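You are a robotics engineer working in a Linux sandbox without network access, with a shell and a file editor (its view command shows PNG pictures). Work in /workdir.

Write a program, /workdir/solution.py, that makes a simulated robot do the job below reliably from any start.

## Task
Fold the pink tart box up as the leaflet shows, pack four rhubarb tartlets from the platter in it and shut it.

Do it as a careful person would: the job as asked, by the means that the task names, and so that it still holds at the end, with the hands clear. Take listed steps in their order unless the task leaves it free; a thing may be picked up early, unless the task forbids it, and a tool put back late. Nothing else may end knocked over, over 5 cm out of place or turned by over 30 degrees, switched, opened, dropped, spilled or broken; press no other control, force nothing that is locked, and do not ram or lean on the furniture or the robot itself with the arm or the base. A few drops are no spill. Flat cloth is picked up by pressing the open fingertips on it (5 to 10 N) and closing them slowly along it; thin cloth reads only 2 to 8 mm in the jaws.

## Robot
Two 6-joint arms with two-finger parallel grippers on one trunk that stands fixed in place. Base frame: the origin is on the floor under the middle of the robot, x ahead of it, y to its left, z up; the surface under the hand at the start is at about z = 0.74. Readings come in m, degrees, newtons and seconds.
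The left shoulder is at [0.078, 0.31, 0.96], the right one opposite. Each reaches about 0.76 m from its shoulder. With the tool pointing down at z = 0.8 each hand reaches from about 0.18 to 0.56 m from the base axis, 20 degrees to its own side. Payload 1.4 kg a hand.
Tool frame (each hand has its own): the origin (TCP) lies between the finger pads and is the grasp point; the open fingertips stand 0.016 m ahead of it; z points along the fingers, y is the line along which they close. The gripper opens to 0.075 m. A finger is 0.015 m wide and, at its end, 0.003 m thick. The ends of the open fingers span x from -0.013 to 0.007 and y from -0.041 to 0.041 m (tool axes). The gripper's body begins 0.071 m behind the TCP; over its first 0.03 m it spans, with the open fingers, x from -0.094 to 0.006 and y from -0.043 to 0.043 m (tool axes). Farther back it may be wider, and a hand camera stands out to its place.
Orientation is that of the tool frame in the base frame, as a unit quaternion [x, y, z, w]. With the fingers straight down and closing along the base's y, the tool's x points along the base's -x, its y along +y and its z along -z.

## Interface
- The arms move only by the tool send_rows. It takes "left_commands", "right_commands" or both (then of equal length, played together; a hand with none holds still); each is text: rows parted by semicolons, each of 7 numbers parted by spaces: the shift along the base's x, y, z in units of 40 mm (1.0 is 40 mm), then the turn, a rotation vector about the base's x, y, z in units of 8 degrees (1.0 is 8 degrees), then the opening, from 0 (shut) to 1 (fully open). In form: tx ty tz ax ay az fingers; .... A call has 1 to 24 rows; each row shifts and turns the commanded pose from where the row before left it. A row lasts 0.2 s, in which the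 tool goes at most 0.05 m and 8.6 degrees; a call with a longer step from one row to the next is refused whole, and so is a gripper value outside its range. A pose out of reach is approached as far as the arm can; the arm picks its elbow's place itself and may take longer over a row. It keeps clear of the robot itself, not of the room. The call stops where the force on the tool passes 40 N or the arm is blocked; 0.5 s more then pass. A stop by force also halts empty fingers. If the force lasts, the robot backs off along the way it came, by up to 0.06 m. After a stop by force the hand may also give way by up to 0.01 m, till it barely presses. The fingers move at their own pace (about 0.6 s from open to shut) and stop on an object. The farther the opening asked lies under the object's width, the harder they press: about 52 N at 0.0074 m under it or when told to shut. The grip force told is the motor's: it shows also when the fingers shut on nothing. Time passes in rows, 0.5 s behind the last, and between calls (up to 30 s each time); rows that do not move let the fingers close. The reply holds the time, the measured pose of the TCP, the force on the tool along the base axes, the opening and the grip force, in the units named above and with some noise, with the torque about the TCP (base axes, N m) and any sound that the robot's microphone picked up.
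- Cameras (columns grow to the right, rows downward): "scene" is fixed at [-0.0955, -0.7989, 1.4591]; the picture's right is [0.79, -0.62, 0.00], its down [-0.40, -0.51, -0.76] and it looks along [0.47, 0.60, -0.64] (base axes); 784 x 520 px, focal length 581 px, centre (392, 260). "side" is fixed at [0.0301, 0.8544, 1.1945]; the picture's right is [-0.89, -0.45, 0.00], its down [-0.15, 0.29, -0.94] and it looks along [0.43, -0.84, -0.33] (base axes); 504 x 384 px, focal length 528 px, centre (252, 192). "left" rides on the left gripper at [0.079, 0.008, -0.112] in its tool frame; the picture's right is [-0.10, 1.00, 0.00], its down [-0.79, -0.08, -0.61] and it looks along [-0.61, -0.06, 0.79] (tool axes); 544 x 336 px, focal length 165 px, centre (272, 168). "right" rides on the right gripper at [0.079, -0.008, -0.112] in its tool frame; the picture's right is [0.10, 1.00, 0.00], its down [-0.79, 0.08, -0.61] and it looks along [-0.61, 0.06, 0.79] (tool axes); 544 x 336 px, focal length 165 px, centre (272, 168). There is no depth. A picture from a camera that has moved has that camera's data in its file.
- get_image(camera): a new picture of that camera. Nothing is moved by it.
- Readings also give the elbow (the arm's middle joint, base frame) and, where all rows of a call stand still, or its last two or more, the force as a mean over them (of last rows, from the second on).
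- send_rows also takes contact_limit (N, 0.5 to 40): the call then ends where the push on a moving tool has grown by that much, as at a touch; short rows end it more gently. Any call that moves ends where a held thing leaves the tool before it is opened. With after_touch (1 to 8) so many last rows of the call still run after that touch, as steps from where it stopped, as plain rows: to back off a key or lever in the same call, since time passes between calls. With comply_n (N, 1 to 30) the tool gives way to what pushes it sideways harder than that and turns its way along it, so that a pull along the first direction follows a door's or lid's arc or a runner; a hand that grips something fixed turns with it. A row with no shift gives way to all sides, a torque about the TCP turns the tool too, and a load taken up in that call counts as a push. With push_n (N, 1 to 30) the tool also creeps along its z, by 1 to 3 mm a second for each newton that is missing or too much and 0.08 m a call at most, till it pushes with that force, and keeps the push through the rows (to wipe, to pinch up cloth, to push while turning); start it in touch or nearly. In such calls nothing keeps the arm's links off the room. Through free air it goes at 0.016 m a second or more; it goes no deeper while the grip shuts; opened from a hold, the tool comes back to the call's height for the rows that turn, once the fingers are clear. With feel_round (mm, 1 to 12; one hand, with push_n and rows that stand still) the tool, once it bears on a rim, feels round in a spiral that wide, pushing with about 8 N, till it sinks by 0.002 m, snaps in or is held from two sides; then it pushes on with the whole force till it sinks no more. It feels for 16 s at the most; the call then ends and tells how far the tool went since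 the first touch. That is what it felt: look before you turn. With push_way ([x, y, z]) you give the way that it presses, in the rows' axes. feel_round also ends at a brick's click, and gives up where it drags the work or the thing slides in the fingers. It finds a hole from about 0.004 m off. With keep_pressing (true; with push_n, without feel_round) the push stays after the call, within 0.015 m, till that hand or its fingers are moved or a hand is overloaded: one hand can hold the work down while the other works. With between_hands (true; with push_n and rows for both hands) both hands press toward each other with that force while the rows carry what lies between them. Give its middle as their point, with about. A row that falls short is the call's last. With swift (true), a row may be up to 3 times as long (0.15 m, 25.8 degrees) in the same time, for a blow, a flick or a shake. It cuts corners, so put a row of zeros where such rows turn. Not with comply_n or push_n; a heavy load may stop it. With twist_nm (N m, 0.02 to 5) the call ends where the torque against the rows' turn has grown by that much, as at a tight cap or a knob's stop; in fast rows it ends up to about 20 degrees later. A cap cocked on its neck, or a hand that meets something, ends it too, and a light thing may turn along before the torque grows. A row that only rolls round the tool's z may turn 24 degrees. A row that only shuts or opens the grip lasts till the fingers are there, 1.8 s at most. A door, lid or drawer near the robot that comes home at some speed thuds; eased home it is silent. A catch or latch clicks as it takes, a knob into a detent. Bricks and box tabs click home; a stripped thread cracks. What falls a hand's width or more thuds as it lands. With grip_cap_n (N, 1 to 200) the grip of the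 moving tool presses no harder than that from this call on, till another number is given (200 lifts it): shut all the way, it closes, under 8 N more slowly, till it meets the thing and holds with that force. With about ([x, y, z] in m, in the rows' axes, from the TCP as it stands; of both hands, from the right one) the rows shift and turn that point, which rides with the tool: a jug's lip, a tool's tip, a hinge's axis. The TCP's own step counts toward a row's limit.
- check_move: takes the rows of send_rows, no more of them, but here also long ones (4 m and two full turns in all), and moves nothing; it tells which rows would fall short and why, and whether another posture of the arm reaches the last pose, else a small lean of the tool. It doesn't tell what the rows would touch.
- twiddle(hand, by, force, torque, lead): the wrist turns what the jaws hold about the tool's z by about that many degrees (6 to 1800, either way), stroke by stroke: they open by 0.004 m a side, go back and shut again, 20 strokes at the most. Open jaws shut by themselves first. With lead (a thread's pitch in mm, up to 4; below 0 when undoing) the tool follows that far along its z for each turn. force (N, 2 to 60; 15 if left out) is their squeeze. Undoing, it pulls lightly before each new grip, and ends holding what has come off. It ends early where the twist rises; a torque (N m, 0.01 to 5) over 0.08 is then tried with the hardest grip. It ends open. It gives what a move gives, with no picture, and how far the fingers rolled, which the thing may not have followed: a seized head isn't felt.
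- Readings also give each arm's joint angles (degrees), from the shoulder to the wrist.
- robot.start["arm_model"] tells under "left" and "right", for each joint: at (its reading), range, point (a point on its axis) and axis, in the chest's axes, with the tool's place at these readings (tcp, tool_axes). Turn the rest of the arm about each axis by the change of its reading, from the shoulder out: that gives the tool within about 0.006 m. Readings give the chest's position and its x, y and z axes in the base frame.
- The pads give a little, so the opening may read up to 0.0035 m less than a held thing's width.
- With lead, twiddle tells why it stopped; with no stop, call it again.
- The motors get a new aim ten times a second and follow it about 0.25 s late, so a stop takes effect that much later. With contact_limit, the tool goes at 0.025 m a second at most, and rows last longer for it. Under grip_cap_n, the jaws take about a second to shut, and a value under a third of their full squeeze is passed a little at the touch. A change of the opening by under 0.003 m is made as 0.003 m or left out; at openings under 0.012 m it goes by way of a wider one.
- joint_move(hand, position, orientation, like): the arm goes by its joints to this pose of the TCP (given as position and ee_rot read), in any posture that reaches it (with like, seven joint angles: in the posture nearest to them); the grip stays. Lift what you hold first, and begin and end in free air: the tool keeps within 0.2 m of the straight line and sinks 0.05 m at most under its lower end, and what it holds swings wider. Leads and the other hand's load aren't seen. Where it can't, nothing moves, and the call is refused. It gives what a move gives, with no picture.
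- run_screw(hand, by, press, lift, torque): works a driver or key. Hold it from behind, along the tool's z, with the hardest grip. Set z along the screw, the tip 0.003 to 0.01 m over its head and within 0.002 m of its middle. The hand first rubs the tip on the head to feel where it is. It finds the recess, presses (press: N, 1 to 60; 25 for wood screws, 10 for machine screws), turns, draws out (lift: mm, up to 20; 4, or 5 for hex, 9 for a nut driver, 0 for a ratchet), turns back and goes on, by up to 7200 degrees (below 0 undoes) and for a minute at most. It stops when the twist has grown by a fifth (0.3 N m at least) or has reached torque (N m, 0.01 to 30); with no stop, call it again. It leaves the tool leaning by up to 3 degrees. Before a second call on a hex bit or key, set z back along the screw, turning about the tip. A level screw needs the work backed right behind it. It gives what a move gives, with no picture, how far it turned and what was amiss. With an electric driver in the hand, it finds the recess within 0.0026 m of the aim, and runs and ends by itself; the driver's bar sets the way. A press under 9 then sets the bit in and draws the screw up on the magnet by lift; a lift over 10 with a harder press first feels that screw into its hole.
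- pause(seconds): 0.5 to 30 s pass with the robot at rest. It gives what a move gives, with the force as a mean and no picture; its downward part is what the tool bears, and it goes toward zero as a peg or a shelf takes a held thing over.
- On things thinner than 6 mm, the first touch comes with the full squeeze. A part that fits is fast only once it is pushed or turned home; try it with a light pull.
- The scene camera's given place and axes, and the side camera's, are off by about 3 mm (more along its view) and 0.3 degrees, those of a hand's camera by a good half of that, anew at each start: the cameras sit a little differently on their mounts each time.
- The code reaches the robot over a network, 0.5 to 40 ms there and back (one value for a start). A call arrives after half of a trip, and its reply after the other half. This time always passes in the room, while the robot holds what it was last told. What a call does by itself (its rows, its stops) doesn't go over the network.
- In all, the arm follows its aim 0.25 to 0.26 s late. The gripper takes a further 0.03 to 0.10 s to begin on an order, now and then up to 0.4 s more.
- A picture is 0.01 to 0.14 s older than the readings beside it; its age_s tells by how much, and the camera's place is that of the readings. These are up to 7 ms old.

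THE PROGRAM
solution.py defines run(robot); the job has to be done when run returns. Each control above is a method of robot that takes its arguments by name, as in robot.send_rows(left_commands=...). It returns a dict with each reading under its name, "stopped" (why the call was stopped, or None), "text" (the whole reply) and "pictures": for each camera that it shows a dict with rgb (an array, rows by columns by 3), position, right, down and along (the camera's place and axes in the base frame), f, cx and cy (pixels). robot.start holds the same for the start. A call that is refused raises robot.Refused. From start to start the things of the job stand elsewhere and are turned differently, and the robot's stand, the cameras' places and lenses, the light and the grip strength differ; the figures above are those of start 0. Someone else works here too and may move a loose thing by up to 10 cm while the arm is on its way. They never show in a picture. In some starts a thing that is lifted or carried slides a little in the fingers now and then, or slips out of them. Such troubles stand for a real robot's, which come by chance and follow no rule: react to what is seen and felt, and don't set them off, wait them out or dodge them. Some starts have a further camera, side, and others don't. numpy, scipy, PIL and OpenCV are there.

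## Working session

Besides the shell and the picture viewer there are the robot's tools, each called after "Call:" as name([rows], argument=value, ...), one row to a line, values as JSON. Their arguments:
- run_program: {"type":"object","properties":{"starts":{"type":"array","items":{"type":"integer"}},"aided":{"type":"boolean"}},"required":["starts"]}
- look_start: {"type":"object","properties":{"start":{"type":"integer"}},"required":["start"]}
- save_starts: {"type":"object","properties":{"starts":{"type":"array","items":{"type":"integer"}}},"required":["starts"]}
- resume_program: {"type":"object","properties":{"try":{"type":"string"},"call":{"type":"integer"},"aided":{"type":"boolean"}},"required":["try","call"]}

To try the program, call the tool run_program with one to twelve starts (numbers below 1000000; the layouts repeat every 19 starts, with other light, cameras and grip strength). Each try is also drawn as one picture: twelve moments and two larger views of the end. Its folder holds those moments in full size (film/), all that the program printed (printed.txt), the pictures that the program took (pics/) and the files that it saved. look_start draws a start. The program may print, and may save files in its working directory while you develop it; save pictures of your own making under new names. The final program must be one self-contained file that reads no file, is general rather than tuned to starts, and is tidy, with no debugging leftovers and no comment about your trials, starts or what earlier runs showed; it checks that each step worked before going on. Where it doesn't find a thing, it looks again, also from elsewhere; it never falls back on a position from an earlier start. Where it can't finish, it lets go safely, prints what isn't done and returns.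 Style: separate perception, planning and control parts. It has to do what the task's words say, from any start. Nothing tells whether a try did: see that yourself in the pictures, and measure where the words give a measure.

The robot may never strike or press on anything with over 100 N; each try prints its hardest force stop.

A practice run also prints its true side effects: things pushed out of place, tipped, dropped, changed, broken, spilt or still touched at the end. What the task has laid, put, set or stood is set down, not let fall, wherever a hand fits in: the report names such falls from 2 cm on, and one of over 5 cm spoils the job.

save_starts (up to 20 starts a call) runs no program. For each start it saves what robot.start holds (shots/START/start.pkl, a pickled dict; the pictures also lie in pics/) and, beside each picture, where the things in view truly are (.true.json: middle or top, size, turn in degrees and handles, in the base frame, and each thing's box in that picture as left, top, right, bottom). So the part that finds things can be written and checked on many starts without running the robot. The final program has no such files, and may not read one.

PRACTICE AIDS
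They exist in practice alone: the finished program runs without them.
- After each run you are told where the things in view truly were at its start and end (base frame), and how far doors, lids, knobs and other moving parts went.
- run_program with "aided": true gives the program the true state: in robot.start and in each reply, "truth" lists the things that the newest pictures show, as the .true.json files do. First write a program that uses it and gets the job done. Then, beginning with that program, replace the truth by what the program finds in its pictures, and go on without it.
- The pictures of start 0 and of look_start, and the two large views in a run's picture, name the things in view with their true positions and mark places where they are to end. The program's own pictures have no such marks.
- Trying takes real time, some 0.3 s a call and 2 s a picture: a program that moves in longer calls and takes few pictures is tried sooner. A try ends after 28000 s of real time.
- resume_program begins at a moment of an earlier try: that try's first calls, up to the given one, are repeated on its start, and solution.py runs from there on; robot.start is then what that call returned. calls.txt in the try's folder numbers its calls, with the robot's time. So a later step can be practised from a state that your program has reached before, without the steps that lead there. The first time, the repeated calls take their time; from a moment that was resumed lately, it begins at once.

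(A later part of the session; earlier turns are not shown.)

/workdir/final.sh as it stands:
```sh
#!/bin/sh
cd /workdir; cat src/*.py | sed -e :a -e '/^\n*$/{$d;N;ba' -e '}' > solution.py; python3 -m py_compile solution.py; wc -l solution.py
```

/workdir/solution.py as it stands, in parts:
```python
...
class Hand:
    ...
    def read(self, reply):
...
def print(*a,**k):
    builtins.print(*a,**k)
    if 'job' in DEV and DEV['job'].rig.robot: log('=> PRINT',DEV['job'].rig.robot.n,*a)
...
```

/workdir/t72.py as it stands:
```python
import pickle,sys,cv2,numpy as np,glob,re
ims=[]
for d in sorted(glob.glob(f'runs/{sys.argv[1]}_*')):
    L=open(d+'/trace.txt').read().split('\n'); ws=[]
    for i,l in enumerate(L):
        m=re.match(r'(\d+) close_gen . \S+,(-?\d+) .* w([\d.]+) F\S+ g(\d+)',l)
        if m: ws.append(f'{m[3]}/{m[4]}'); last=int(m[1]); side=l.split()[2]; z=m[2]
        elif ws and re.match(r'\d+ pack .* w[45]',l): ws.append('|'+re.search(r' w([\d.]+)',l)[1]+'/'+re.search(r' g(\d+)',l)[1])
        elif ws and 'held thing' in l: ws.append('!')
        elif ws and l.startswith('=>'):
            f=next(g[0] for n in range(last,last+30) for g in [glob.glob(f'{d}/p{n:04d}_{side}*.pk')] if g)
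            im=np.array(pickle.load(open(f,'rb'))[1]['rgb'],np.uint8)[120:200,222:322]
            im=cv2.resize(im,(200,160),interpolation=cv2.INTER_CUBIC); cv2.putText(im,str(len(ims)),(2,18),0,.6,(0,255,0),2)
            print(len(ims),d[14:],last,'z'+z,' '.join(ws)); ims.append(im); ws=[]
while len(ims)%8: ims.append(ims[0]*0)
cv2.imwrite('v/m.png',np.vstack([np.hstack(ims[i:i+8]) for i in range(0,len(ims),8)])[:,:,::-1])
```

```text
truly, at the start (base frame, m): pink tart box middle [0.481, -0.307, 0.741], turned 173.0 degrees; rhubarb tartlet middle [0.453, 0.078, 0.76], turned -16.0 degrees; pink tart box inside top [0.481, -0.308, 0.743], turned 173.0 degrees; rhubarb tartlet middle [0.342, 0.013, 0.76], turned 95.0 degrees; rhubarb tartlet middle [0.368, 0.103, 0.76], turned 21.0 degrees; rhubarb tartlet middle [0.426, -0.012, 0.76], turned 58.0 degrees; pink tart box right front ear middle [0.384, -0.177, 0.741], turned to -0.0 degrees (shut 90.0, open 0.0); pink tart box right side middle [0.37, -0.293, 0.741], turned to 0.0 degrees (shut 90.0, open 0.0); gift crate middle [0.595, 0.47, 0.76], turned -90.0 degrees; pink tart box front wall middle [0.495, -0.191, 0.741], turned to -0.0 degrees (shut 90.0, open 0.0); pink tart box wall top middle [0.498, -0.163, 0.741], turned to -0.0 degrees (shut 90.0, open 0.0); pink tart box inner wall middle [0.502, -0.135, 0.741], turned to 0.0 degrees (shut 90.0, open 0.0); platter middle [0.397, 0.046, 0.744], turned 164.0 degrees; pink tart box right back ear middle [0.356, -0.409, 0.741], turned to 0.0 degrees (shut 90.0, open 0.0); pink tart box back wall middle [0.467, -0.423, 0.741], turned to -0.0 degrees (shut 90.0, open 0.0); pink tart box left front ear middle [0.606, -0.204, 0.741], turned to -0.0 degrees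 (shut 90.0, open 0.0)
truly, at the end (base frame, m): pink tart box middle [0.335, -0.207, 0.741], turned -174.0 degrees; pink tart box inside top [0.335, -0.208, 0.743], turned -174.0 degrees; pink tart box right back ear middle [0.286, -0.301, 0.767], turned to 89.6 degrees (shut 90.0, open 0.0); pink tart box back wall middle [0.345, -0.299, 0.767], turned to 87.6 degrees (shut 90.0, open 0.0); pink tart box lid middle [0.336, -0.214, 0.788], turned to 94.5 degrees (shut 90.0, open 0.0); pink tart box right lid wing middle [0.255, -0.22, 0.769], turned to 92.0 degrees (shut 90.0, open 0.0); pink tart box right side middle [0.249, -0.216, 0.767], turned to 89.6 degrees (shut 90.0, open 0.0); pink tart box left side middle [0.421, -0.197, 0.767], turned to 89.6 degrees (shut 90.0, open 0.0); pink tart box wall top middle [0.325, -0.119, 0.792], turned to 87.7 degrees (shut 90.0, open 0.0); pink tart box lid flap middle [0.326, -0.127, 0.764], turned to 85.2 degrees (shut 90.0, open 0.0); pink tart box inner wall middle [0.326, -0.123, 0.767], turned to 91.5 degrees (shut 90.0, open 0.0); pink tart box front wall middle [0.325, -0.115, 0.767], turned to 89.4 degrees (shut 90.0, open 0.0); gift crate middle [0.595, 0.47, 0.76], turned -90.0 degrees; platter middle [0.397, 0.046, 0.744], turned 164.0 degrees
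truly, parts that move: pink tart box right front ear turns from 90 (shut) to 0 (open) degrees: -0 at the start, -1.3 to 156.8 on the way, 89.6 at the end; pink tart box right side turns from 90 (shut) to 0 (open) degrees: 0 at the start, 0 to 131.5 on the way, 89.6 at the end; pink tart box front wall turns from 90 (shut) to 0 (open) degrees: -0 at the start, -2.2 to 90.7 on the way, 89.4 at the end; pink tart box wall top turns from 90 (shut) to 0 (open) degrees: -0 at the start, -0.7 to 88.1 on the way, 87.7 at the end; pink tart box inner wall turns from 90 (shut) to 0 (open) degrees: 0 at the start, -0.1 to 139.5 on the way, 91.5 at the end; pink tart box right back ear turns from 90 (shut) to 0 (open) degrees: 0 at the start, 0 to 159.6 on the way, 89.6 at the end; pink tart box back wall turns from 90 (shut) to 0 (open) degrees: -0 at the start, -1.7 to 90.5 on the way, 87.6 at the end; pink tart box left front ear turns from 90 (shut) to 0 (open) degrees: -0 at the start, -0.3 to 158.8 on the way, 89.6 at the end
folding the far wing panel: the jaws are empty
DONE shut

start 222: the program ran to its end; ended at 1100 s after 601 calls; force stops 1, the hardest at 40 N; side effects: none; picture: runs/107_start222/film.png
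truly, at the start (base frame, m): pink tart box middle [0.372, -0.057, 0.741], turned 167.0 degrees; rhubarb tartlet middle [0.413, 0.36, 0.76], turned -4.0 degrees; pink tart box inside top [0.372, -0.058, 0.743], turned 167.0 degrees; rhubarb tartlet middle [0.417, 0.232, 0.76], turned 33.0 degrees; rhubarb tartlet middle [0.351, 0.29, 0.76], turned 70.0 degrees; rhubarb tartlet middle [0.479, 0.302, 0.76], turned -41.0 degrees; pink tart box right side middle [0.263, -0.032, 0.741], turned to 0.0 degrees (shut 90.0, open 0.0); pink tart box right front ear middle [0.289, 0.082, 0.741], turned to -0.0 degrees (shut 90.0, open 0.0); pink tart box front wall middle [0.398, 0.057, 0.741], turned to -0.0 degrees (shut 90.0, open 0.0); platter middle [0.415, 0.296, 0.744], turned 139.0 degrees; pink tart box right back ear middle [0.238, -0.146, 0.741], turned to 0.0 degrees (shut 90.0, open 0.0); pink tart box wall top middle [0.404, 0.085, 0.741], turned to -0.0 degrees (shut 90.0, open 0.0); pink tart box inner wall middle [0.41, 0.112, 0.741], turned to 0.0 degrees (shut 90.0, open 0.0); pink tart box back wall middle [0.346, -0.171, 0.741], turned to -0.0 degrees (shut 90.0, open 0.0); pink tart box left side middle [0.481, -0.081, 0.741], turned to 0.0 degrees (shut 90.0, open 0.0); pink tart box left front ear middle [0.507, 0.033, 0.741], turned to -0.0 degrees (shut 90.0, open 0.0)
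truly, at the end (base frame, m): pink tart box middle [0.417, -0.119, 0.741], turned -165.0 degrees; pink tart box inside top [0.418, -0.121, 0.743], turned -165.0 degrees; platter middle [0.415, 0.296, 0.744], turned 139.0 degrees; pink tart box right back ear middle [0.384, -0.22, 0.767], turned to 89.6 degrees (shut 90.0, open 0.0); pink tart box back wall middle [0.441, -0.209, 0.767], turned to 87.6 degrees (shut 90.0, open 0.0); pink tart box right lid wing middle [0.34, -0.145, 0.769], turned to 92.0 degrees (shut 90.0, open 0.0); pink tart box right side middle [0.334, -0.142, 0.767], turned to 89.6 degrees (shut 90.0, open 0.0); pink tart box lid middle [0.419, -0.126, 0.788], turned to 94.5 degrees (shut 90.0, open 0.0); gift crate middle [0.495, 0.67, 0.76], turned -90.0 degrees; pink tart box left lid wing middle [0.496, -0.103, 0.769], turned to 94.5 degrees (shut 90.0, open 0.0); pink tart box wall top middle [0.395, -0.034, 0.792], turned to 88.4 degrees (shut 90.0, open 0.0); pink tart box left side middle [0.501, -0.097, 0.767], turned to 89.6 degrees (shut 90.0, open 0.0); pink tart box lid flap middle [0.397, -0.042, 0.764], turned to 85.2 degrees (shut 90.0, open 0.0); pink tart box inner wall middle [0.396, -0.037, 0.767], turned to 90.8 degrees (shut 90.0, open 0.0); pink tart box front wall middle [0.394, -0.031, 0.767], turned to 89.4 degrees (shut 90.0, open 0.0)
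truly, parts that move: pink tart box right side turns from 90 (shut) to 0 (open) degrees: 0 at the start, 0 to 132.8 on the way, 89.6 at the end; pink tart box right front ear turns from 90 (shut) to 0 (open) degrees: -0 at the start, -0.4 to 159.3 on the way, 89.6 at the end; pink tart box front wall turns from 90 (shut) to 0 (open) degrees: -0 at the start, -1.8 to 90.6 on the way, 89.4 at the end; pink tart box right back ear turns from 90 (shut) to 0 (open) degrees: 0 at the start, -0.3 to 158.4 on the way, 89.6 at the end; pink tart box wall top turns from 90 (shut) to 0 (open) degrees: -0 at the start, -0.1 to 88.9 on the way, 88.4 at the end; pink tart box inner wall turns from 90 (shut) to 0 (open) degrees: 0 at the start, -0.2 to 135.3 on the way, 90.8 at the end; pink tart box back wall turns from 90 (shut) to 0 (open) degrees: -0 at the start, -1.8 to 90.5 on the way, 87.6 at the end; pink tart box left side turns from 90 (shut) to 0 (open) degrees: 0 at the start, 0 to 128.5 on the way, 89.6 at the end
folding the near panel: the jaws are empty
folding the far panel: the squeeze was stopped
folding the inner panel: the left hand does not reach
DONE shut

start 223: the program ran to its end; ended at 1144 s after 614 calls; force stops 2, the hardest at 40 N; side effects: none; picture: runs/107_start223/film.png
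truly, at the start (base frame, m): pink tart box middle [0.362, -0.175, 0.741], turned 149.0 degrees; rhubarb tartlet middle [0.434, 0.24, 0.76], turned 11.0 degrees; pink tart box inside top [0.361, -0.176, 0.743], turned 149.0 degrees; rhubarb tartlet middle [0.526, 0.224, 0.76], turned -63.0 degrees; rhubarb tartlet middle [0.511, 0.137, 0.76], turned -100.0 degrees; rhubarb tartlet middle [0.419, 0.154, 0.76], turned -26.0 degrees; platter middle [0.472, 0.189, 0.744], turned 80.0 degrees; pink tart box right side middle [0.266, -0.118, 0.741], turned to 0.0 degrees (shut 90.0, open 0.0); pink tart box right front ear middle [0.326, -0.017, 0.741], turned to -0.0 degrees (shut 90.0, open 0.0); pink tart box right back ear middle [0.207, -0.218, 0.741], turned to 0.0 degrees (shut 90.0, open 0.0); pink tart box front wall middle [0.422, -0.074, 0.741], turned to -0.0 degrees (shut 90.0, open 0.0); pink tart box wall top middle [0.436, -0.05, 0.741], turned to -0.0 degrees (shut 90.0, open 0.0); pink tart box inner wall middle [0.45, -0.026, 0.741], turned to 0.0 degrees (shut 90.0, open 0.0); pink tart box back wall middle [0.303, -0.275, 0.741], turned to -0.0 degrees (shut 90.0, open 0.0); pink tart box left side middle [0.458, -0.232, 0.741], turned to -0.0 degrees (shut 90.0, open 0.0); pink tart box left front ear middle [0.518, -0.13, 0.741], turned to -0.0 degrees (shut 90.0, open 0.0)
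truly, at the end (base frame, m): pink tart box middle [0.369, -0.155, 0.741], turned -168.0 degrees; pink tart box inside top [0.369, -0.156, 0.743], turned -168.0 degrees; pink tart box right back ear middle [0.33, -0.254, 0.767], turned to 89.8 degrees (shut 90.0, open 0.0); pink tart box back wall middle [0.388, -0.245, 0.767], turned to 87.8 degrees (shut 90.0, open 0.0); pink tart box right lid wing middle [0.29, -0.176, 0.769], turned to 90.9 degrees (shut 90.0, open 0.0); pink tart box right side middle [0.284, -0.173, 0.767], turned to 89.6 degrees (shut 90.0, open 0.0); pink tart box lid middle [0.37, -0.162, 0.788], turned to 94.4 degrees (shut 90.0, open 0.0); platter middle [0.478, 0.192, 0.744], turned 81.0 degrees; pink tart box left side middle [0.453, -0.136, 0.767], turned to 89.6 degrees (shut 90.0, open 0.0); pink tart box wall top middle [0.35, -0.068, 0.792], turned to 88.3 degrees (shut 90.0, open 0.0); pink tart box lid flap middle [0.351, -0.076, 0.764], turned to 85.4 degrees (shut 90.0, open 0.0); gift crate middle [0.545, 0.57, 0.76], turned -90.0 degrees; pink tart box inner wall middle [0.351, -0.072, 0.767], turned to 90.9 degrees (shut 90.0, open 0.0); pink tart box front wall middle [0.349, -0.065, 0.767], turned to 89.4 degrees (shut 90.0, open 0.0)
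truly, parts that move: pink tart box right side turns from 90 (shut) to 0 (open) degrees: 0 at the start, 0 to 134.6 on the way, 89.6 at the end; pink tart box right front ear turns from 90 (shut) to 0 (open) degrees: -0 at the start, -0.8 to 158.7 on the way, 89.6 at the end; pink tart box right back ear turns from 90 (shut) to 0 (open) degrees: 0 at the start, -0.5 to 158.5 on the way, 89.8 at the end; pink tart box front wall turns from 90 (shut) to 0 (open) degrees: -0 at the start, -0.9 to 90.7 on the way, 89.4 at the end; pink tart box wall top turns from 90 (shut) to 0 (open) degrees: -0 at the start, -1.5 to 88.7 on the way, 88.3 at the end; pink tart box inner wall turns from 90 (shut) to 0 (open) degrees: 0 at the start, 0 to 136.9 on the way, 90.9 at the end; pink tart box back wall turns from 90 (shut) to 0 (open) degrees: -0 at the start, -1.7 to 90.5 on the way, 87.8 at the end; pink tart box left side turns from 90 (shut) to 0 (open) degrees: -0 at the start, -0 to 135.1 on the way, 89.6 at the end
folding the far panel: the jaws are empty
folding the far panel: the squeeze was stopped
folding the inner panel: the squeeze was stopped
packing tartlet 2: the tartlet is not where it was
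DONE shut

start 224: the program ran to its end; ended at 1213 s after 629 calls; force stops 2, the hardest at 40 N; side effects: none; picture: runs/107_start224/film.png
truly, at the start (base frame, m): pink tart box middle [0.35, -0.139, 0.741], turned 176.0 degrees; rhubarb tartlet middle [0.497, 0.258, 0.76], turned -78.0 degrees; pink tart box inside top [0.35, -0.14, 0.743], turned 176.0 degrees; rhubarb tartlet middle [0.395, 0.18, 0.76], turned 171.0 degrees; rhubarb tartlet middle [0.482, 0.166, 0.76], turned -152.0 degrees; rhubarb tartlet middle [0.41, 0.272, 0.76], turned -115.0 degrees; pink tart box right front ear middle [0.247, -0.014, 0.741], turned to -0.0 degrees (shut 90.0, open 0.0); pink tart box front wall middle [0.358, -0.022, 0.741], turned to -0.0 degrees (shut 90.0, open 0.0); pink tart box wall top middle [0.36, 0.006, 0.741], turned to -0.0 degrees (shut 90.0, open 0.0); pink tart box right side middle [0.239, -0.131, 0.741], turned to 0.0 degrees (shut 90.0, open 0.0); pink tart box inner wall middle [0.362, 0.034, 0.741], turned to 0.0 degrees (shut 90.0, open 0.0); platter middle [0.446, 0.219, 0.744], turned -9.0 degrees; pink tart box left front ear middle [0.47, -0.029, 0.741], turned to -0.0 degrees (shut 90.0, open 0.0); pink tart box right back ear middle [0.231, -0.247, 0.741], turned to 0.0 degrees (shut 90.0, open 0.0); pink tart box left side middle [0.462, -0.146, 0.741], turned to 0.0 degrees (shut 90.0, open 0.0); pink tart box back wall middle [0.342, -0.255, 0.741], turned to -0.0 degrees (shut 90.0, open 0.0)
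truly, at the end (base frame, m): pink tart box middle [0.402, -0.12, 0.741], turned -169.0 degrees; pink tart box inside top [0.402, -0.122, 0.743], turned -169.0 degrees; pink tart box right back ear middle [0.362, -0.218, 0.767], turned to 89.6 degrees (shut 90.0, open 0.0); pink tart box back wall middle [0.42, -0.211, 0.767], turned to 87.6 degrees (shut 90.0, open 0.0); pink tart box right lid wing middle [0.323, -0.14, 0.769], turned to 93.3 degrees (shut 90.0, open 0.0); pink tart box right side middle [0.317, -0.137, 0.767], turned to 89.6 degrees (shut 90.0, open 0.0); platter middle [0.446, 0.219, 0.744], turned -9.0 degrees; pink tart box lid middle [0.403, -0.127, 0.788], turned to 94.5 degrees (shut 90.0, open 0.0); gift crate middle [0.545, 0.62, 0.76], turned -90.0 degrees; pink tart box left side middle [0.487, -0.103, 0.767], turned to 89.6 degrees (shut 90.0, open 0.0); pink tart box wall top middle [0.384, -0.033, 0.792], turned to 88.8 degrees (shut 90.0, open 0.0); pink tart box lid flap middle [0.386, -0.041, 0.764], turned to 85.2 degrees (shut 90.0, open 0.0); pink tart box inner wall middle [0.385, -0.037, 0.767], turned to 90.4 degrees (shut 90.0, open 0.0); pink tart box front wall middle [0.384, -0.03, 0.767], turned to 89.4 degrees (shut 90.0, open 0.0)
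truly, parts that move: pink tart box right front ear turns from 90 (shut) to 0 (open) degrees: -0 at the start, -0.1 to 158.4 on the way, 89.6 at the end; pink tart box front wall turns from 90 (shut) to 0 (open) degrees: -0 at the start, -1.4 to 90.7 on the way, 89.4 at the end; pink tart box wall top turns from 90 (shut) to 0 (open) degrees: -0 at the start, -2.7 to 89.9 on the way, 88.8 at the end; pink tart box right side turns from 90 (shut) to 0 (open) degrees: 0 at the start, 0 to 131.3 on the way, 89.6 at the end; pink tart box inner wall turns from 90 (shut) to 0 (open) degrees: 0 at the start, 0 to 139.5 on the way, 90.4 at the end; pink tart box left front ear turns from 90 (shut) to 0 (open) degrees: -0 at the start, -0.3 to 128.4 on the way, 89.6 at the end; pink tart box right back ear turns from 90 (shut) to 0 (open) degrees: 0 at the start, -0.1 to 157.5 on the way, 89.6 at the end; pink tart box left side turns from 90 (shut) to 0 (open) degrees: 0 at the start, 0 to 130.4 on the way, 89.6 at the end
folding the far panel: the squeeze was stopped
folding the inner panel: the jaws are empty
folding the far wing panel: the squeeze was stopped
DONE shut

start 226: the program ran to its end; ended at 1055 s after 587 calls; force stops 1, the hardest at 40 N; side effects: none; picture: runs/107_start226/film.png
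truly, at the start (base frame, m): pink tart box middle [0.358, -0.273, 0.741], turned 168.0 degrees; rhubarb tartlet middle [0.445, 0.079, 0.76], turned 148.0 degrees; pink tart box inside top [0.357, -0.275, 0.743], turned 168.0 degrees; rhubarb tartlet middle [0.33, 0.021, 0.76], turned 111.0 degrees; rhubarb tartlet middle [0.355, 0.105, 0.76], turned 74.0 degrees; rhubarb tartlet middle [0.42, -0.006, 0.76], turned -175.0 degrees; pink tart box left side middle [0.467, -0.296, 0.741], turned to 0.0 degrees (shut 90.0, open 0.0); pink tart box back wall middle [0.334, -0.388, 0.741], turned to -0.0 degrees (shut 90.0, open 0.0); pink tart box left back ear middle [0.443, -0.41, 0.741], turned to 0.0 degrees (shut 90.0, open 0.0); pink tart box front wall middle [0.381, -0.159, 0.741], turned to -0.0 degrees (shut 90.0, open 0.0); pink tart box right side middle [0.248, -0.251, 0.741], turned to 0.0 degrees (shut 90.0, open 0.0); pink tart box left front ear middle [0.491, -0.181, 0.741], turned to -0.0 degrees (shut 90.0, open 0.0); pink tart box wall top middle [0.387, -0.131, 0.741], turned to -0.0 degrees (shut 90.0, open 0.0); gift crate middle [0.545, 0.47, 0.76], turned -90.0 degrees; pink tart box right back ear middle [0.225, -0.364, 0.741], turned to 0.0 degrees (shut 90.0, open 0.0); pink tart box inner wall middle [0.393, -0.104, 0.741], turned to 0.0 degrees (shut 90.0, open 0.0)
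truly, at the end (base frame, m): pink tart box middle [0.366, -0.205, 0.741], turned -175.0 degrees; pink tart box inside top [0.366, -0.207, 0.743], turned -175.0 degrees; pink tart box right back ear middle [0.316, -0.298, 0.767], turned to 89.6 degrees (shut 90.0, open 0.0); pink tart box back wall middle [0.375, -0.297, 0.767], turned to 87.6 degrees (shut 90.0, open 0.0); pink tart box right lid wing middle [0.285, -0.217, 0.769], turned to 91.7 degrees (shut 90.0, open 0.0); pink tart box lid middle [0.367, -0.212, 0.788], turned to 94.5 degrees (shut 90.0, open 0.0); pink tart box right side middle [0.28, -0.213, 0.767], turned to 89.6 degrees (shut 90.0, open 0.0); pink tart box left side middle [0.452, -0.197, 0.767], turned to 89.6 degrees (shut 90.0, open 0.0); pink tart box wall top middle [0.358, -0.117, 0.792], turned to 87.8 degrees (shut 90.0, open 0.0); pink tart box lid flap middle [0.359, -0.125, 0.764], turned to 85.2 degrees (shut 90.0, open 0.0); gift crate middle [0.545, 0.47, 0.76], turned -90.0 degrees; pink tart box inner wall middle [0.358, -0.12, 0.767], turned to 91.4 degrees (shut 90.0, open 0.0); pink tart box front wall middle [0.358, -0.113, 0.767], turned to 89.4 degrees (shut 90.0, open 0.0); platter middle [0.387, 0.05, 0.744], turned -106.0 degrees
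truly, parts that move: pink tart box left side turns from 90 (shut) to 0 (open) degrees: 0 at the start, 0 to 131.8 on the way, 89.6 at the end; pink tart box back wall turns from 90 (shut) to 0 (open) degrees: -0 at the start, -1.4 to 90.5 on the way, 87.6 at the end; pink tart box left back ear turns from 90 (shut) to 0 (open) degrees: 0 at the start, 0 to 159 on the way, 89.6 at the end; pink tart box front wall turns from 90 (shut) to 0 (open) degrees: -0 at the start, -2.7 to 90.7 on the way, 89.4 at the end; pink tart box right side turns from 90 (shut) to 0 (open) degrees: 0 at the start, 0 to 134.3 on the way, 89.6 at the end; pink tart box left front ear turns from 90 (shut) to 0 (open) degrees: -0 at the start, -0.3 to 157.4 on the way, 89.6 at the end; pink tart box wall top turns from 90 (shut) to 0 (open) degrees: -0 at the start, -0.1 to 88 on the way, 87.8 at the end; pink tart box right back ear turns from 90 (shut) to 0 (open) degrees: 0 at the start, -0.4 to 158.1 on the way, 89.6 at the end
folding the far panel: the squeeze was stopped
folding the near panel: the jaws are empty
folding the inner panel: the jaws are empty
DONE shut

start 227: the program ran to its end; ended at 1087 s after 564 calls; force stops 1, the hardest at 49 N; side effects: none; picture: runs/107_start227/film.png
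truly, at the start (base frame, m): pink tart box middle [0.425, -0.121, 0.741], turned 173.0 degrees; rhubarb tartlet middle [0.453, 0.21, 0.76], turned 46.0 degrees; pink tart box inside top [0.425, -0.123, 0.743], turned 173.0 degrees; rhubarb tartlet middle [0.376, 0.252, 0.76], turned 83.0 degrees; rhubarb tartlet middle [0.421, 0.334, 0.76], turned 9.0 degrees; rhubarb tartlet middle [0.498, 0.293, 0.76], turned -28.0 degrees; pink tart box right front ear middle [0.329, 0.009, 0.741], turned to -0.0 degrees (shut 90.0, open 0.0); pink tart box right side middle [0.314, -0.108, 0.741], turned to 0.0 degrees (shut 90.0, open 0.0); platter middle [0.437, 0.272, 0.744], turned 152.0 degrees; pink tart box front wall middle [0.439, -0.005, 0.741], turned to -0.0 degrees (shut 90.0, open 0.0); pink tart box wall top middle [0.443, 0.023, 0.741], turned to -0.0 degrees (shut 90.0, open 0.0); pink tart box inner wall middle [0.446, 0.05, 0.741], turned to 0.0 degrees (shut 90.0, open 0.0); pink tart box right back ear middle [0.3, -0.223, 0.741], turned to 0.0 degrees (shut 90.0, open 0.0); pink tart box back wall middle [0.411, -0.237, 0.741], turned to -0.0 degrees (shut 90.0, open 0.0); pink tart box left front ear middle [0.55, -0.018, 0.741], turned to -0.0 degrees (shut 90.0, open 0.0); pink tart box left side middle [0.536, -0.135, 0.741], turned to 0.0 degrees (shut 90.0, open 0.0)
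truly, at the end (base frame, m): pink tart box middle [0.405, -0.128, 0.741], turned -167.0 degrees; pink tart box inside top [0.405, -0.13, 0.743], turned -167.0 degrees; pink tart box right back ear middle [0.367, -0.228, 0.767], turned to 89.6 degrees (shut 90.0, open 0.0); platter middle [0.437, 0.272, 0.744], turned 152.0 degrees; pink tart box back wall middle [0.425, -0.219, 0.767], turned to 87.6 degrees (shut 90.0, open 0.0); pink tart box right lid wing middle [0.326, -0.151, 0.769], turned to 92.5 degrees (shut 90.0, open 0.0); pink tart box right side middle [0.32, -0.148, 0.767], turned to 89.6 degrees (shut 90.0, open 0.0); pink tart box lid middle [0.406, -0.135, 0.788], turned to 94.5 degrees (shut 90.0, open 0.0); pink tart box left side middle [0.489, -0.109, 0.767], turned to 89.6 degrees (shut 90.0, open 0.0); pink tart box wall top middle [0.385, -0.042, 0.792], turned to 88.0 degrees (shut 90.0, open 0.0); pink tart box lid flap middle [0.387, -0.05, 0.764], turned to 85.2 degrees (shut 90.0, open 0.0); pink tart box inner wall middle [0.386, -0.046, 0.767], turned to 91.2 degrees (shut 90.0, open 0.0); pink tart box front wall middle [0.384, -0.039, 0.767], turned to 89.4 degrees (shut 90.0, open 0.0); gift crate middle [0.545, 0.67, 0.76], turned -90.0 degrees
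truly, parts that move: pink tart box right front ear turns from 90 (shut) to 0 (open) degrees: -0 at the start, -0.7 to 158.2 on the way, 89.6 at the end; pink tart box right side turns from 90 (shut) to 0 (open) degrees: 0 at the start, 0 to 132.4 on the way, 89.6 at the end; pink tart box front wall turns from 90 (shut) to 0 (open) degrees: -0 at the start, -1.6 to 91 on the way, 89.4 at the end; pink tart box wall top turns from 90 (shut) to 0 (open) degrees: -0 at the start, -1.1 to 88.7 on the way, 88 at the end; pink tart box inner wall turns from 90 (shut) to 0 (open) degrees: 0 at the start, -0.4 to 135.9 on the way, 91.2 at the end; pink tart box right back ear turns from 90 (shut) to 0 (open) degrees: 0 at the start, 0 to 158.1 on the way, 89.6 at the end; pink tart box back wall turns from 90 (shut) to 0 (open) degrees: -0 at the start, -1.8 to 90.5 on the way, 87.6 at the end; pink tart box left front ear turns from 90 (shut) to 0 (open) degrees: -0 at the start, -0.3 to 158.6 on the way, 89.6 at the end
folding the inner panel: the push was stopped
folding the near wing panel: the squeeze was stopped
DONE shut
```

```bash
cd /workdir; python3 t72.py 107 2>&1 | tail -14; n=$(grep -n "not in the jaws" runs/107_start206/trace.txt | cut -d: -f1); sed -n "$((n-16)),$((n+6))p" runs/107_start206/trace.txt | cut -c1-150; sed -n '/^== .* tuck/,$p' runs/107_start206/trace.txt | grep -E "tuck|let_" | cut -c1-110 | tail -14
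```

```text
35 226 526 z20 49.4/2 49.4/1 |49.4/2 |49.4/2 |49.4/2
36 226 540 z19 49.4/2 49.4/2 |49.4/2 |49.4/1 |49.4/2
37 227 474 z20 49.2/1 49.2/2 |49.2/2 |49.2/2 |49.2/2
38 227 488 z19 49.6/2 49.6/1 |49.6/2 |49.6/2 |49.6/2
39 227 502 z20 49.6/1 49.6/2 |49.6/2 |49.6/2 |49.6/2
40 227 516 z17 49.6/2 49.6/2 |49.6/2 |49.6/2 |49.6/2
41 47 431 z18 46.9/2 46.9/3 |46.9/3 |46.9/3 |46.9/3
42 47 446 z19 47.9/3 47.9/3 |47.9/2 |47.9/2 |47.9/3
43 47 461 z17 46.6/4 46.6/4 |46.6/4 |46.6/4 |46.6/3
44 47 476 z16 49.0/2 49.0/3 |49.0/2 |49.0/3 |49.0/2
45 60 443 z17 49.1/2 49.1/2 |49.1/2 |49.1/2 |49.1/2
46 60 472 z16 49.3/2 49.3/2 |49.3/1 |49.3/1 |49.3/1
47 60 486 z20 49.3/2 49.3/2 |49.3/1 |49.3/2 |49.3/0
48 60 500 z16 49.3/1 49.3/1 |49.3/1 |49.3/2 |49.3/2
484 pack r 40,37,14 d0,0,2 w47.0 F0,-1,4 g4 b2,-4,0 
485 pack r 39,37,77 d0,0,-3 w65.1 F1,0,-2 g0 b2,-4,0 
=> 486 pack pick r-0.1 b2,-4,0
== 486 pack pick l-0.4 393,-145,12
487 travel r 39,37,77 d0,0,0 w65.1 F0,0,1 g0 b2,-4,0 
488 travel r -163,-228,218 d1,1,-4 w65.1 F0,0,2 g0 b2,-4,0 
489 travel l 4,560,223 d0,0,0 w64.8 F0,-1,0 g0 b2,-4,0 
490 travel l -20,462,80 d1,0,2 w74.7 F2,0,0 g0 b2,-4,0 
492 lower_rou l -23,461,46 d-1,-1,-1 w74.7 F1,0,1 g0 b2,-4,0 
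494 lower_rou l -24,461,15 d-2,-1,-1 w74.7 F0,0,2 g0 b2,-4,0 
494 lower_rou l -24,461,15 d0,0,0 w74.7 F0,0,2 g0 b2,-4,0 
496 close_gen l -24,461,16 d0,0,0 w48.8 F-1,0,1 g1 b2,-4,0 
497 close_gen l -24,461,16 d0,0,0 w49.6 F0,0,0 g2 b2,-4,0 
   T 498 rhub 289,312,760 tilt 0
498 pack l -20,462,79 d1,0,1 w48.8 F1,0,-1 g0 b2,-4,0 
=> 501 pack pick l-0.4 b2,-4,0
=> PRINT 501 packing tartlet 4: the tartlet is not in the jaws
505 LOOK leriscsi 94 e2,-4,0 NW92+4 lid-0+4 top88-4 
506 travel l 1,560,221 d0,0,0 w48.8 F-2,-1,-1 g0 b1,-4,0 
507 travel r 6,-5,158 d-1,1,-2 w75.1 F-2,-1,-1 g0 b1,-4,0 
511 LOOK leriscsi 91 e1,-4,0 top88-4 
512 travel r 7,-5,158 d0,1,-2 w75.1 F-3,-1,0 g0 b0,-4,0 
513 LOOK ri 91 e2,-3,0 top88-4 
558 tuck l -1,59,84 d-1,0,-4 w38.5 F2,0,-1 g1 b-1,-4,0 flap=93 
559 tuck l -1,61,76 d-1,-1,0 w35.5 F-1,2,2 g1 b0,-5,0 flap=95 lid=80 
560 tuck l -1,63,66 d-1,-1,2 w31.8 F-3,5,1 g1 b0,-6,0 flap=91 lid=84 
561 tuck l 0,78,57 d0,7,-6 w41.1 F-2,2,0 g1 b0,-6,0 lid=88 
562 tuck l 1,82,57 d1,3,-2 w55.1 F-2,3,1 g0 b0,-6,0 
563 tuck l 1,84,44 d1,2,-4 w58.1 F0,-1,3 g0 b0,-6,0 bk=88 flap=88 lid=92 
564 let_off l 1,84,43 d0,0,-1 w58.1 F0,-1,2 g0 b0,-6,0 
565 let_off l 0,85,117 d-1,1,-3 w61.1 F1,-1,0 g0 b0,-6,0 
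566 tuck l 0,86,117 d-1,2,-3 w0.0 F0,0,-2 g46 b0,-6,0 
567 tuck l 1,58,49 d1,4,-2 w0.0 F0,1,1 g46 b0,-6,0 
568 let_off l 0,61,47 d-1,3,-3 w0.0 F0,0,2 g46 b0,-6,0 
569 let_off l 4,59,121 d3,1,-4 w0.0 F0,0,-2 g46 b0,-5,0 lid=94 
570 let_go r -30,-132,86 d2,0,0 w0.0 F0,0,-2 g42 b0,-5,0 
=> 573 tuck front l0.0 b1,-3,0 bk=88 flap=86 lid=94
```

```bash
cd /workdir && python3 t72.py 107 2>&1 | head -35 | cut -d' ' -f2- | paste - - 
```

```text
206 446 z19 47.4/4 47.4/4 |47.4/4 |47.4/3 |47.4/3	206 462 z19 47.7/3 47.7/3 |47.7/3 |47.7/3 |47.7/3
206 480 z20 47.0/4 47.0/4 |47.0/4 |47.0/3 |47.0/4	206 497 z16 48.8/1 49.6/2 |48.8/0
206 525 z18 47.4/2 47.4/2 |47.4/2 |47.4/3 |47.4/3	212 429 z15 49.3/0 49.8/2 |49.8/2 |49.8/2 |49.8/2
212 487 z19 50.0/2 50.4/1 |50.4/2 |50.4/2 |50.4/2	212 505 z19 46.4/4 46.6/5 |46.6/5 |46.6/4 |46.6/4
212 520 z19 47.3/3 47.5/4 |47.5/4 |47.5/3 |47.5/3	215 603 z22 49.1/2 49.1/1 |49.1/2 |49.1/2 |49.1/2
215 617 z19 49.5/2 49.5/2 |49.5/3 |49.1/2 |49.1/2	215 631 z19 49.1/1 49.1/2 |49.1/2 |49.1/1 |49.1/1
215 645 z17 49.1/1 49.1/1 |49.1/1 |49.1/2 |49.1/2	220 520 z23 47.6/2 47.9/3 |47.9/3 |47.9/4 |47.7/2
220 538 z19 46.6/4 46.5/4 |46.5/4 |46.5/4 |46.5/4	220 553 z17 49.0/2 49.0/2 |49.0/3 |49.0/2 |49.0/3
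220 568 z16 46.7/4 46.7/4 |46.7/4 |46.7/4 |46.7/4	221 491 z18 49.1/2 49.1/2 |49.1/2 |49.1/2 |49.1/2
221 505 z15 49.4/2 49.4/2 |49.4/2 |49.4/2 |49.4/2	221 519 z20 49.4/2 49.4/2 |49.4/2 |49.4/2 |49.4/1
221 533 z16 49.4/2 49.4/2 |49.4/2 |49.4/2 |49.4/3	222 509 z19 49.1/1 49.1/2 |49.1/1 |49.1/2 |49.1/2
222 524 z17 49.3/2 49.3/1 |49.5/2 |49.5/2 |49.5/2	222 538 z20 49.5/2 49.5/2 |49.5/3 |49.5/2 |49.5/2
222 552 z17 49.3/2 49.3/2 |49.3/2 |49.3/2 |49.3/2	223 492 z21 49.4/2 49.4/2 |49.4/2 |49.4/2 |49.4/2
223 526 z20 49.4/2 49.4/2 |49.4/2 |49.4/2 |49.4/2	223 540 z17 49.4/2 49.4/3 |49.4/2 |49.4/3 |49.4/3
223 557 z16 49.4/3 49.4/2 |49.1/2 |49.1/2 |49.1/2	224 537 z19 49.3/2 49.3/3 |49.3/2 |49.3/2 |49.3/2
224 551 z18 49.3/1 49.3/1 |49.3/2 |49.3/1 |49.3/2	224 567 z16 49.3/2 49.3/2 |49.3/2 |49.3/2 |49.3/2
224 581 z17 49.3/2 49.3/2 |49.3/2 |49.3/2 |49.3/2	226 497 z21 49.4/1 49.4/1 |49.4/2 |49.4/2 |49.4/1
226 512 z15 49.4/3 49.4/2 |49.4/2 |49.4/2 |49.4/2	
```

View /workdir/v/m.png

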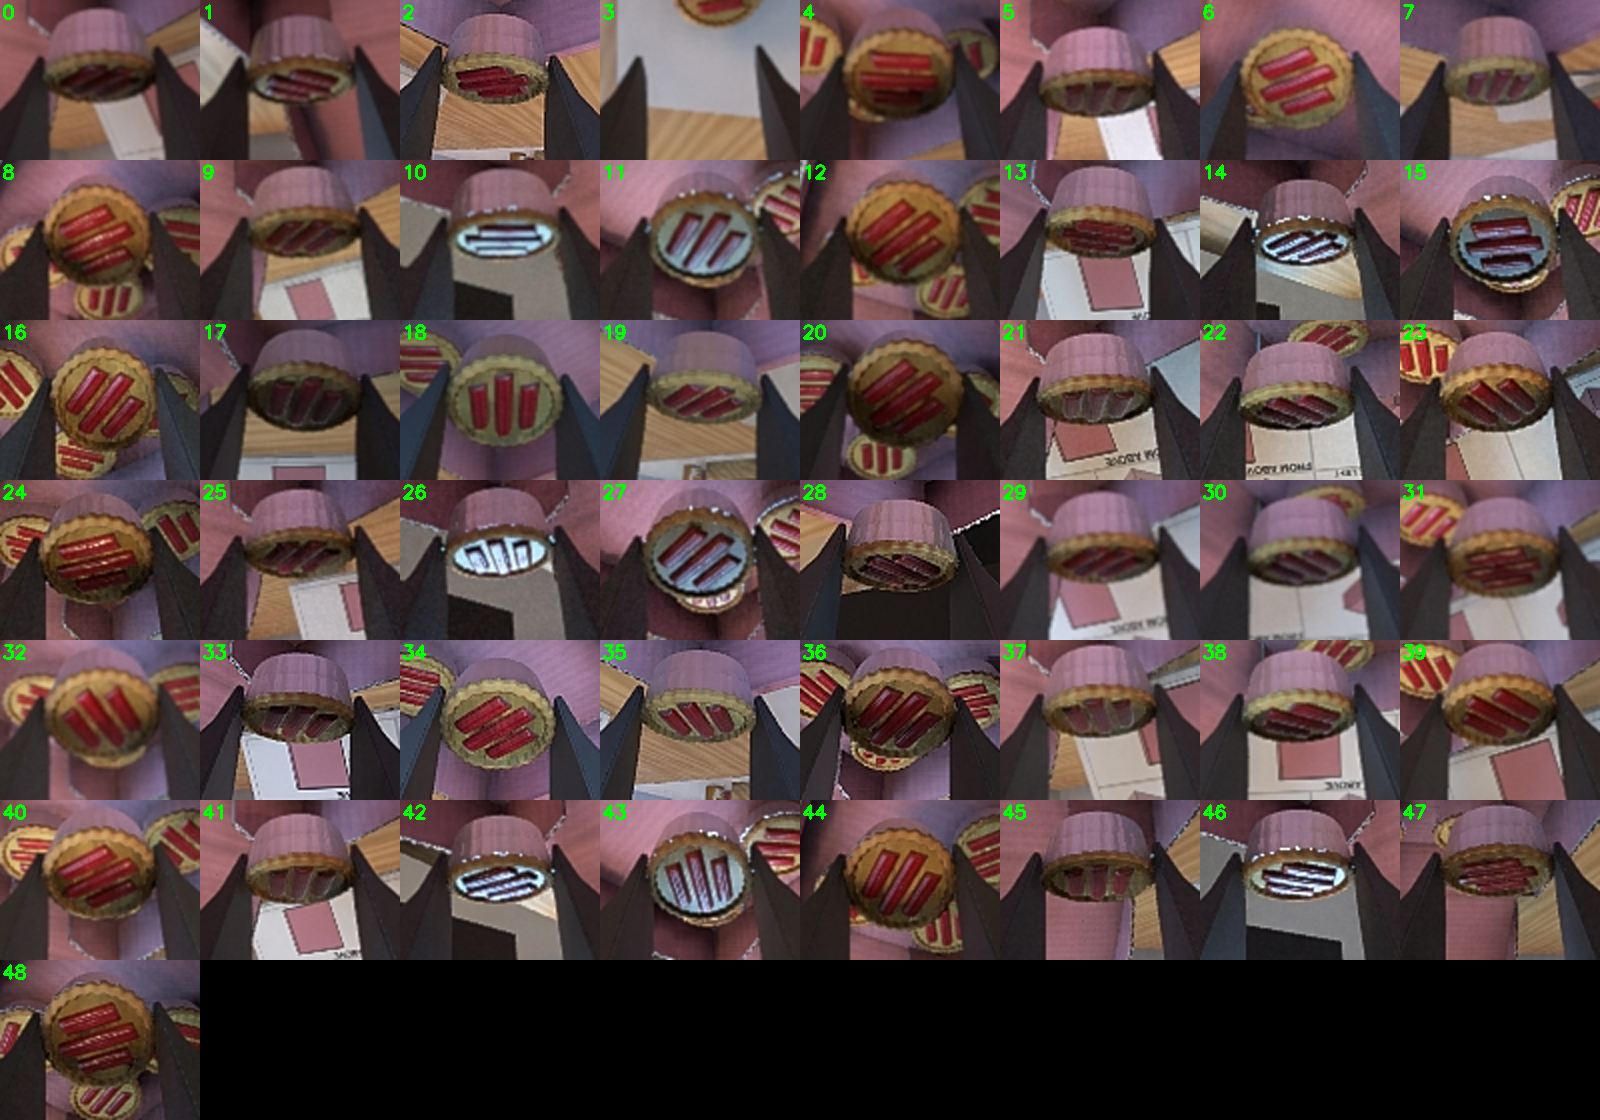

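```bash
cd /workdir && ./final.sh && cp solution.py solution_108.py && grep -n -E "truth|pickle|open\(|debug|TODO" solution.py; awk 'length>120' solution.py | wc -l; python3 - <<'EOF'
import ast,re
s=open('/workdir/solution.py').read(); t=ast.parse(s)
names=[n.name for n in ast.walk(t) if isinstance(n,(ast.FunctionDef,ast.ClassDef))]+[x.id for n in t.body if isinstance(n,ast.Assign) for x in ast.walk(n) if isinstance(x,ast.Name) and isinstance(x.ctx,ast.Store)]
print([n for n in set(names) if len(re.findall(r'\b'+n+r'\b',s))<2])
EOF
head -30 solution.py
```

```text
2618 solution.py
0
['__getitem__', 'run']
"""Fold the pink tart box, pack four tartlets in it and shut it.

Models:      the arms' kinematics, and the box's die-cut as a tree of hinged panels.
Perception:  fits that die-cut to the pictures, which gives the box's place, the angle of each
             crease and the arms' own errors; finds the tartlets and what stands round about.
Planning:    lists the strokes that can do a step, picks one that is in reach and clear of
             everything, or else a place to slide the box to.
Control:     turns poses and pushes into aims for the soft joints, and makes the motions.
The job:     the steps in their order, each checked by eye and repeated if it has not worked.

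Lengths are in metres and forces in newtons.
"""
import contextlib
import copy
import itertools
import re

import cv2
import numpy as np
from scipy.spatial.transform import Rotation


class Stuck(Exception):
    """A step cannot be done as things stand."""


# =====================================================================================
# Geometry and models
# =====================================================================================
```

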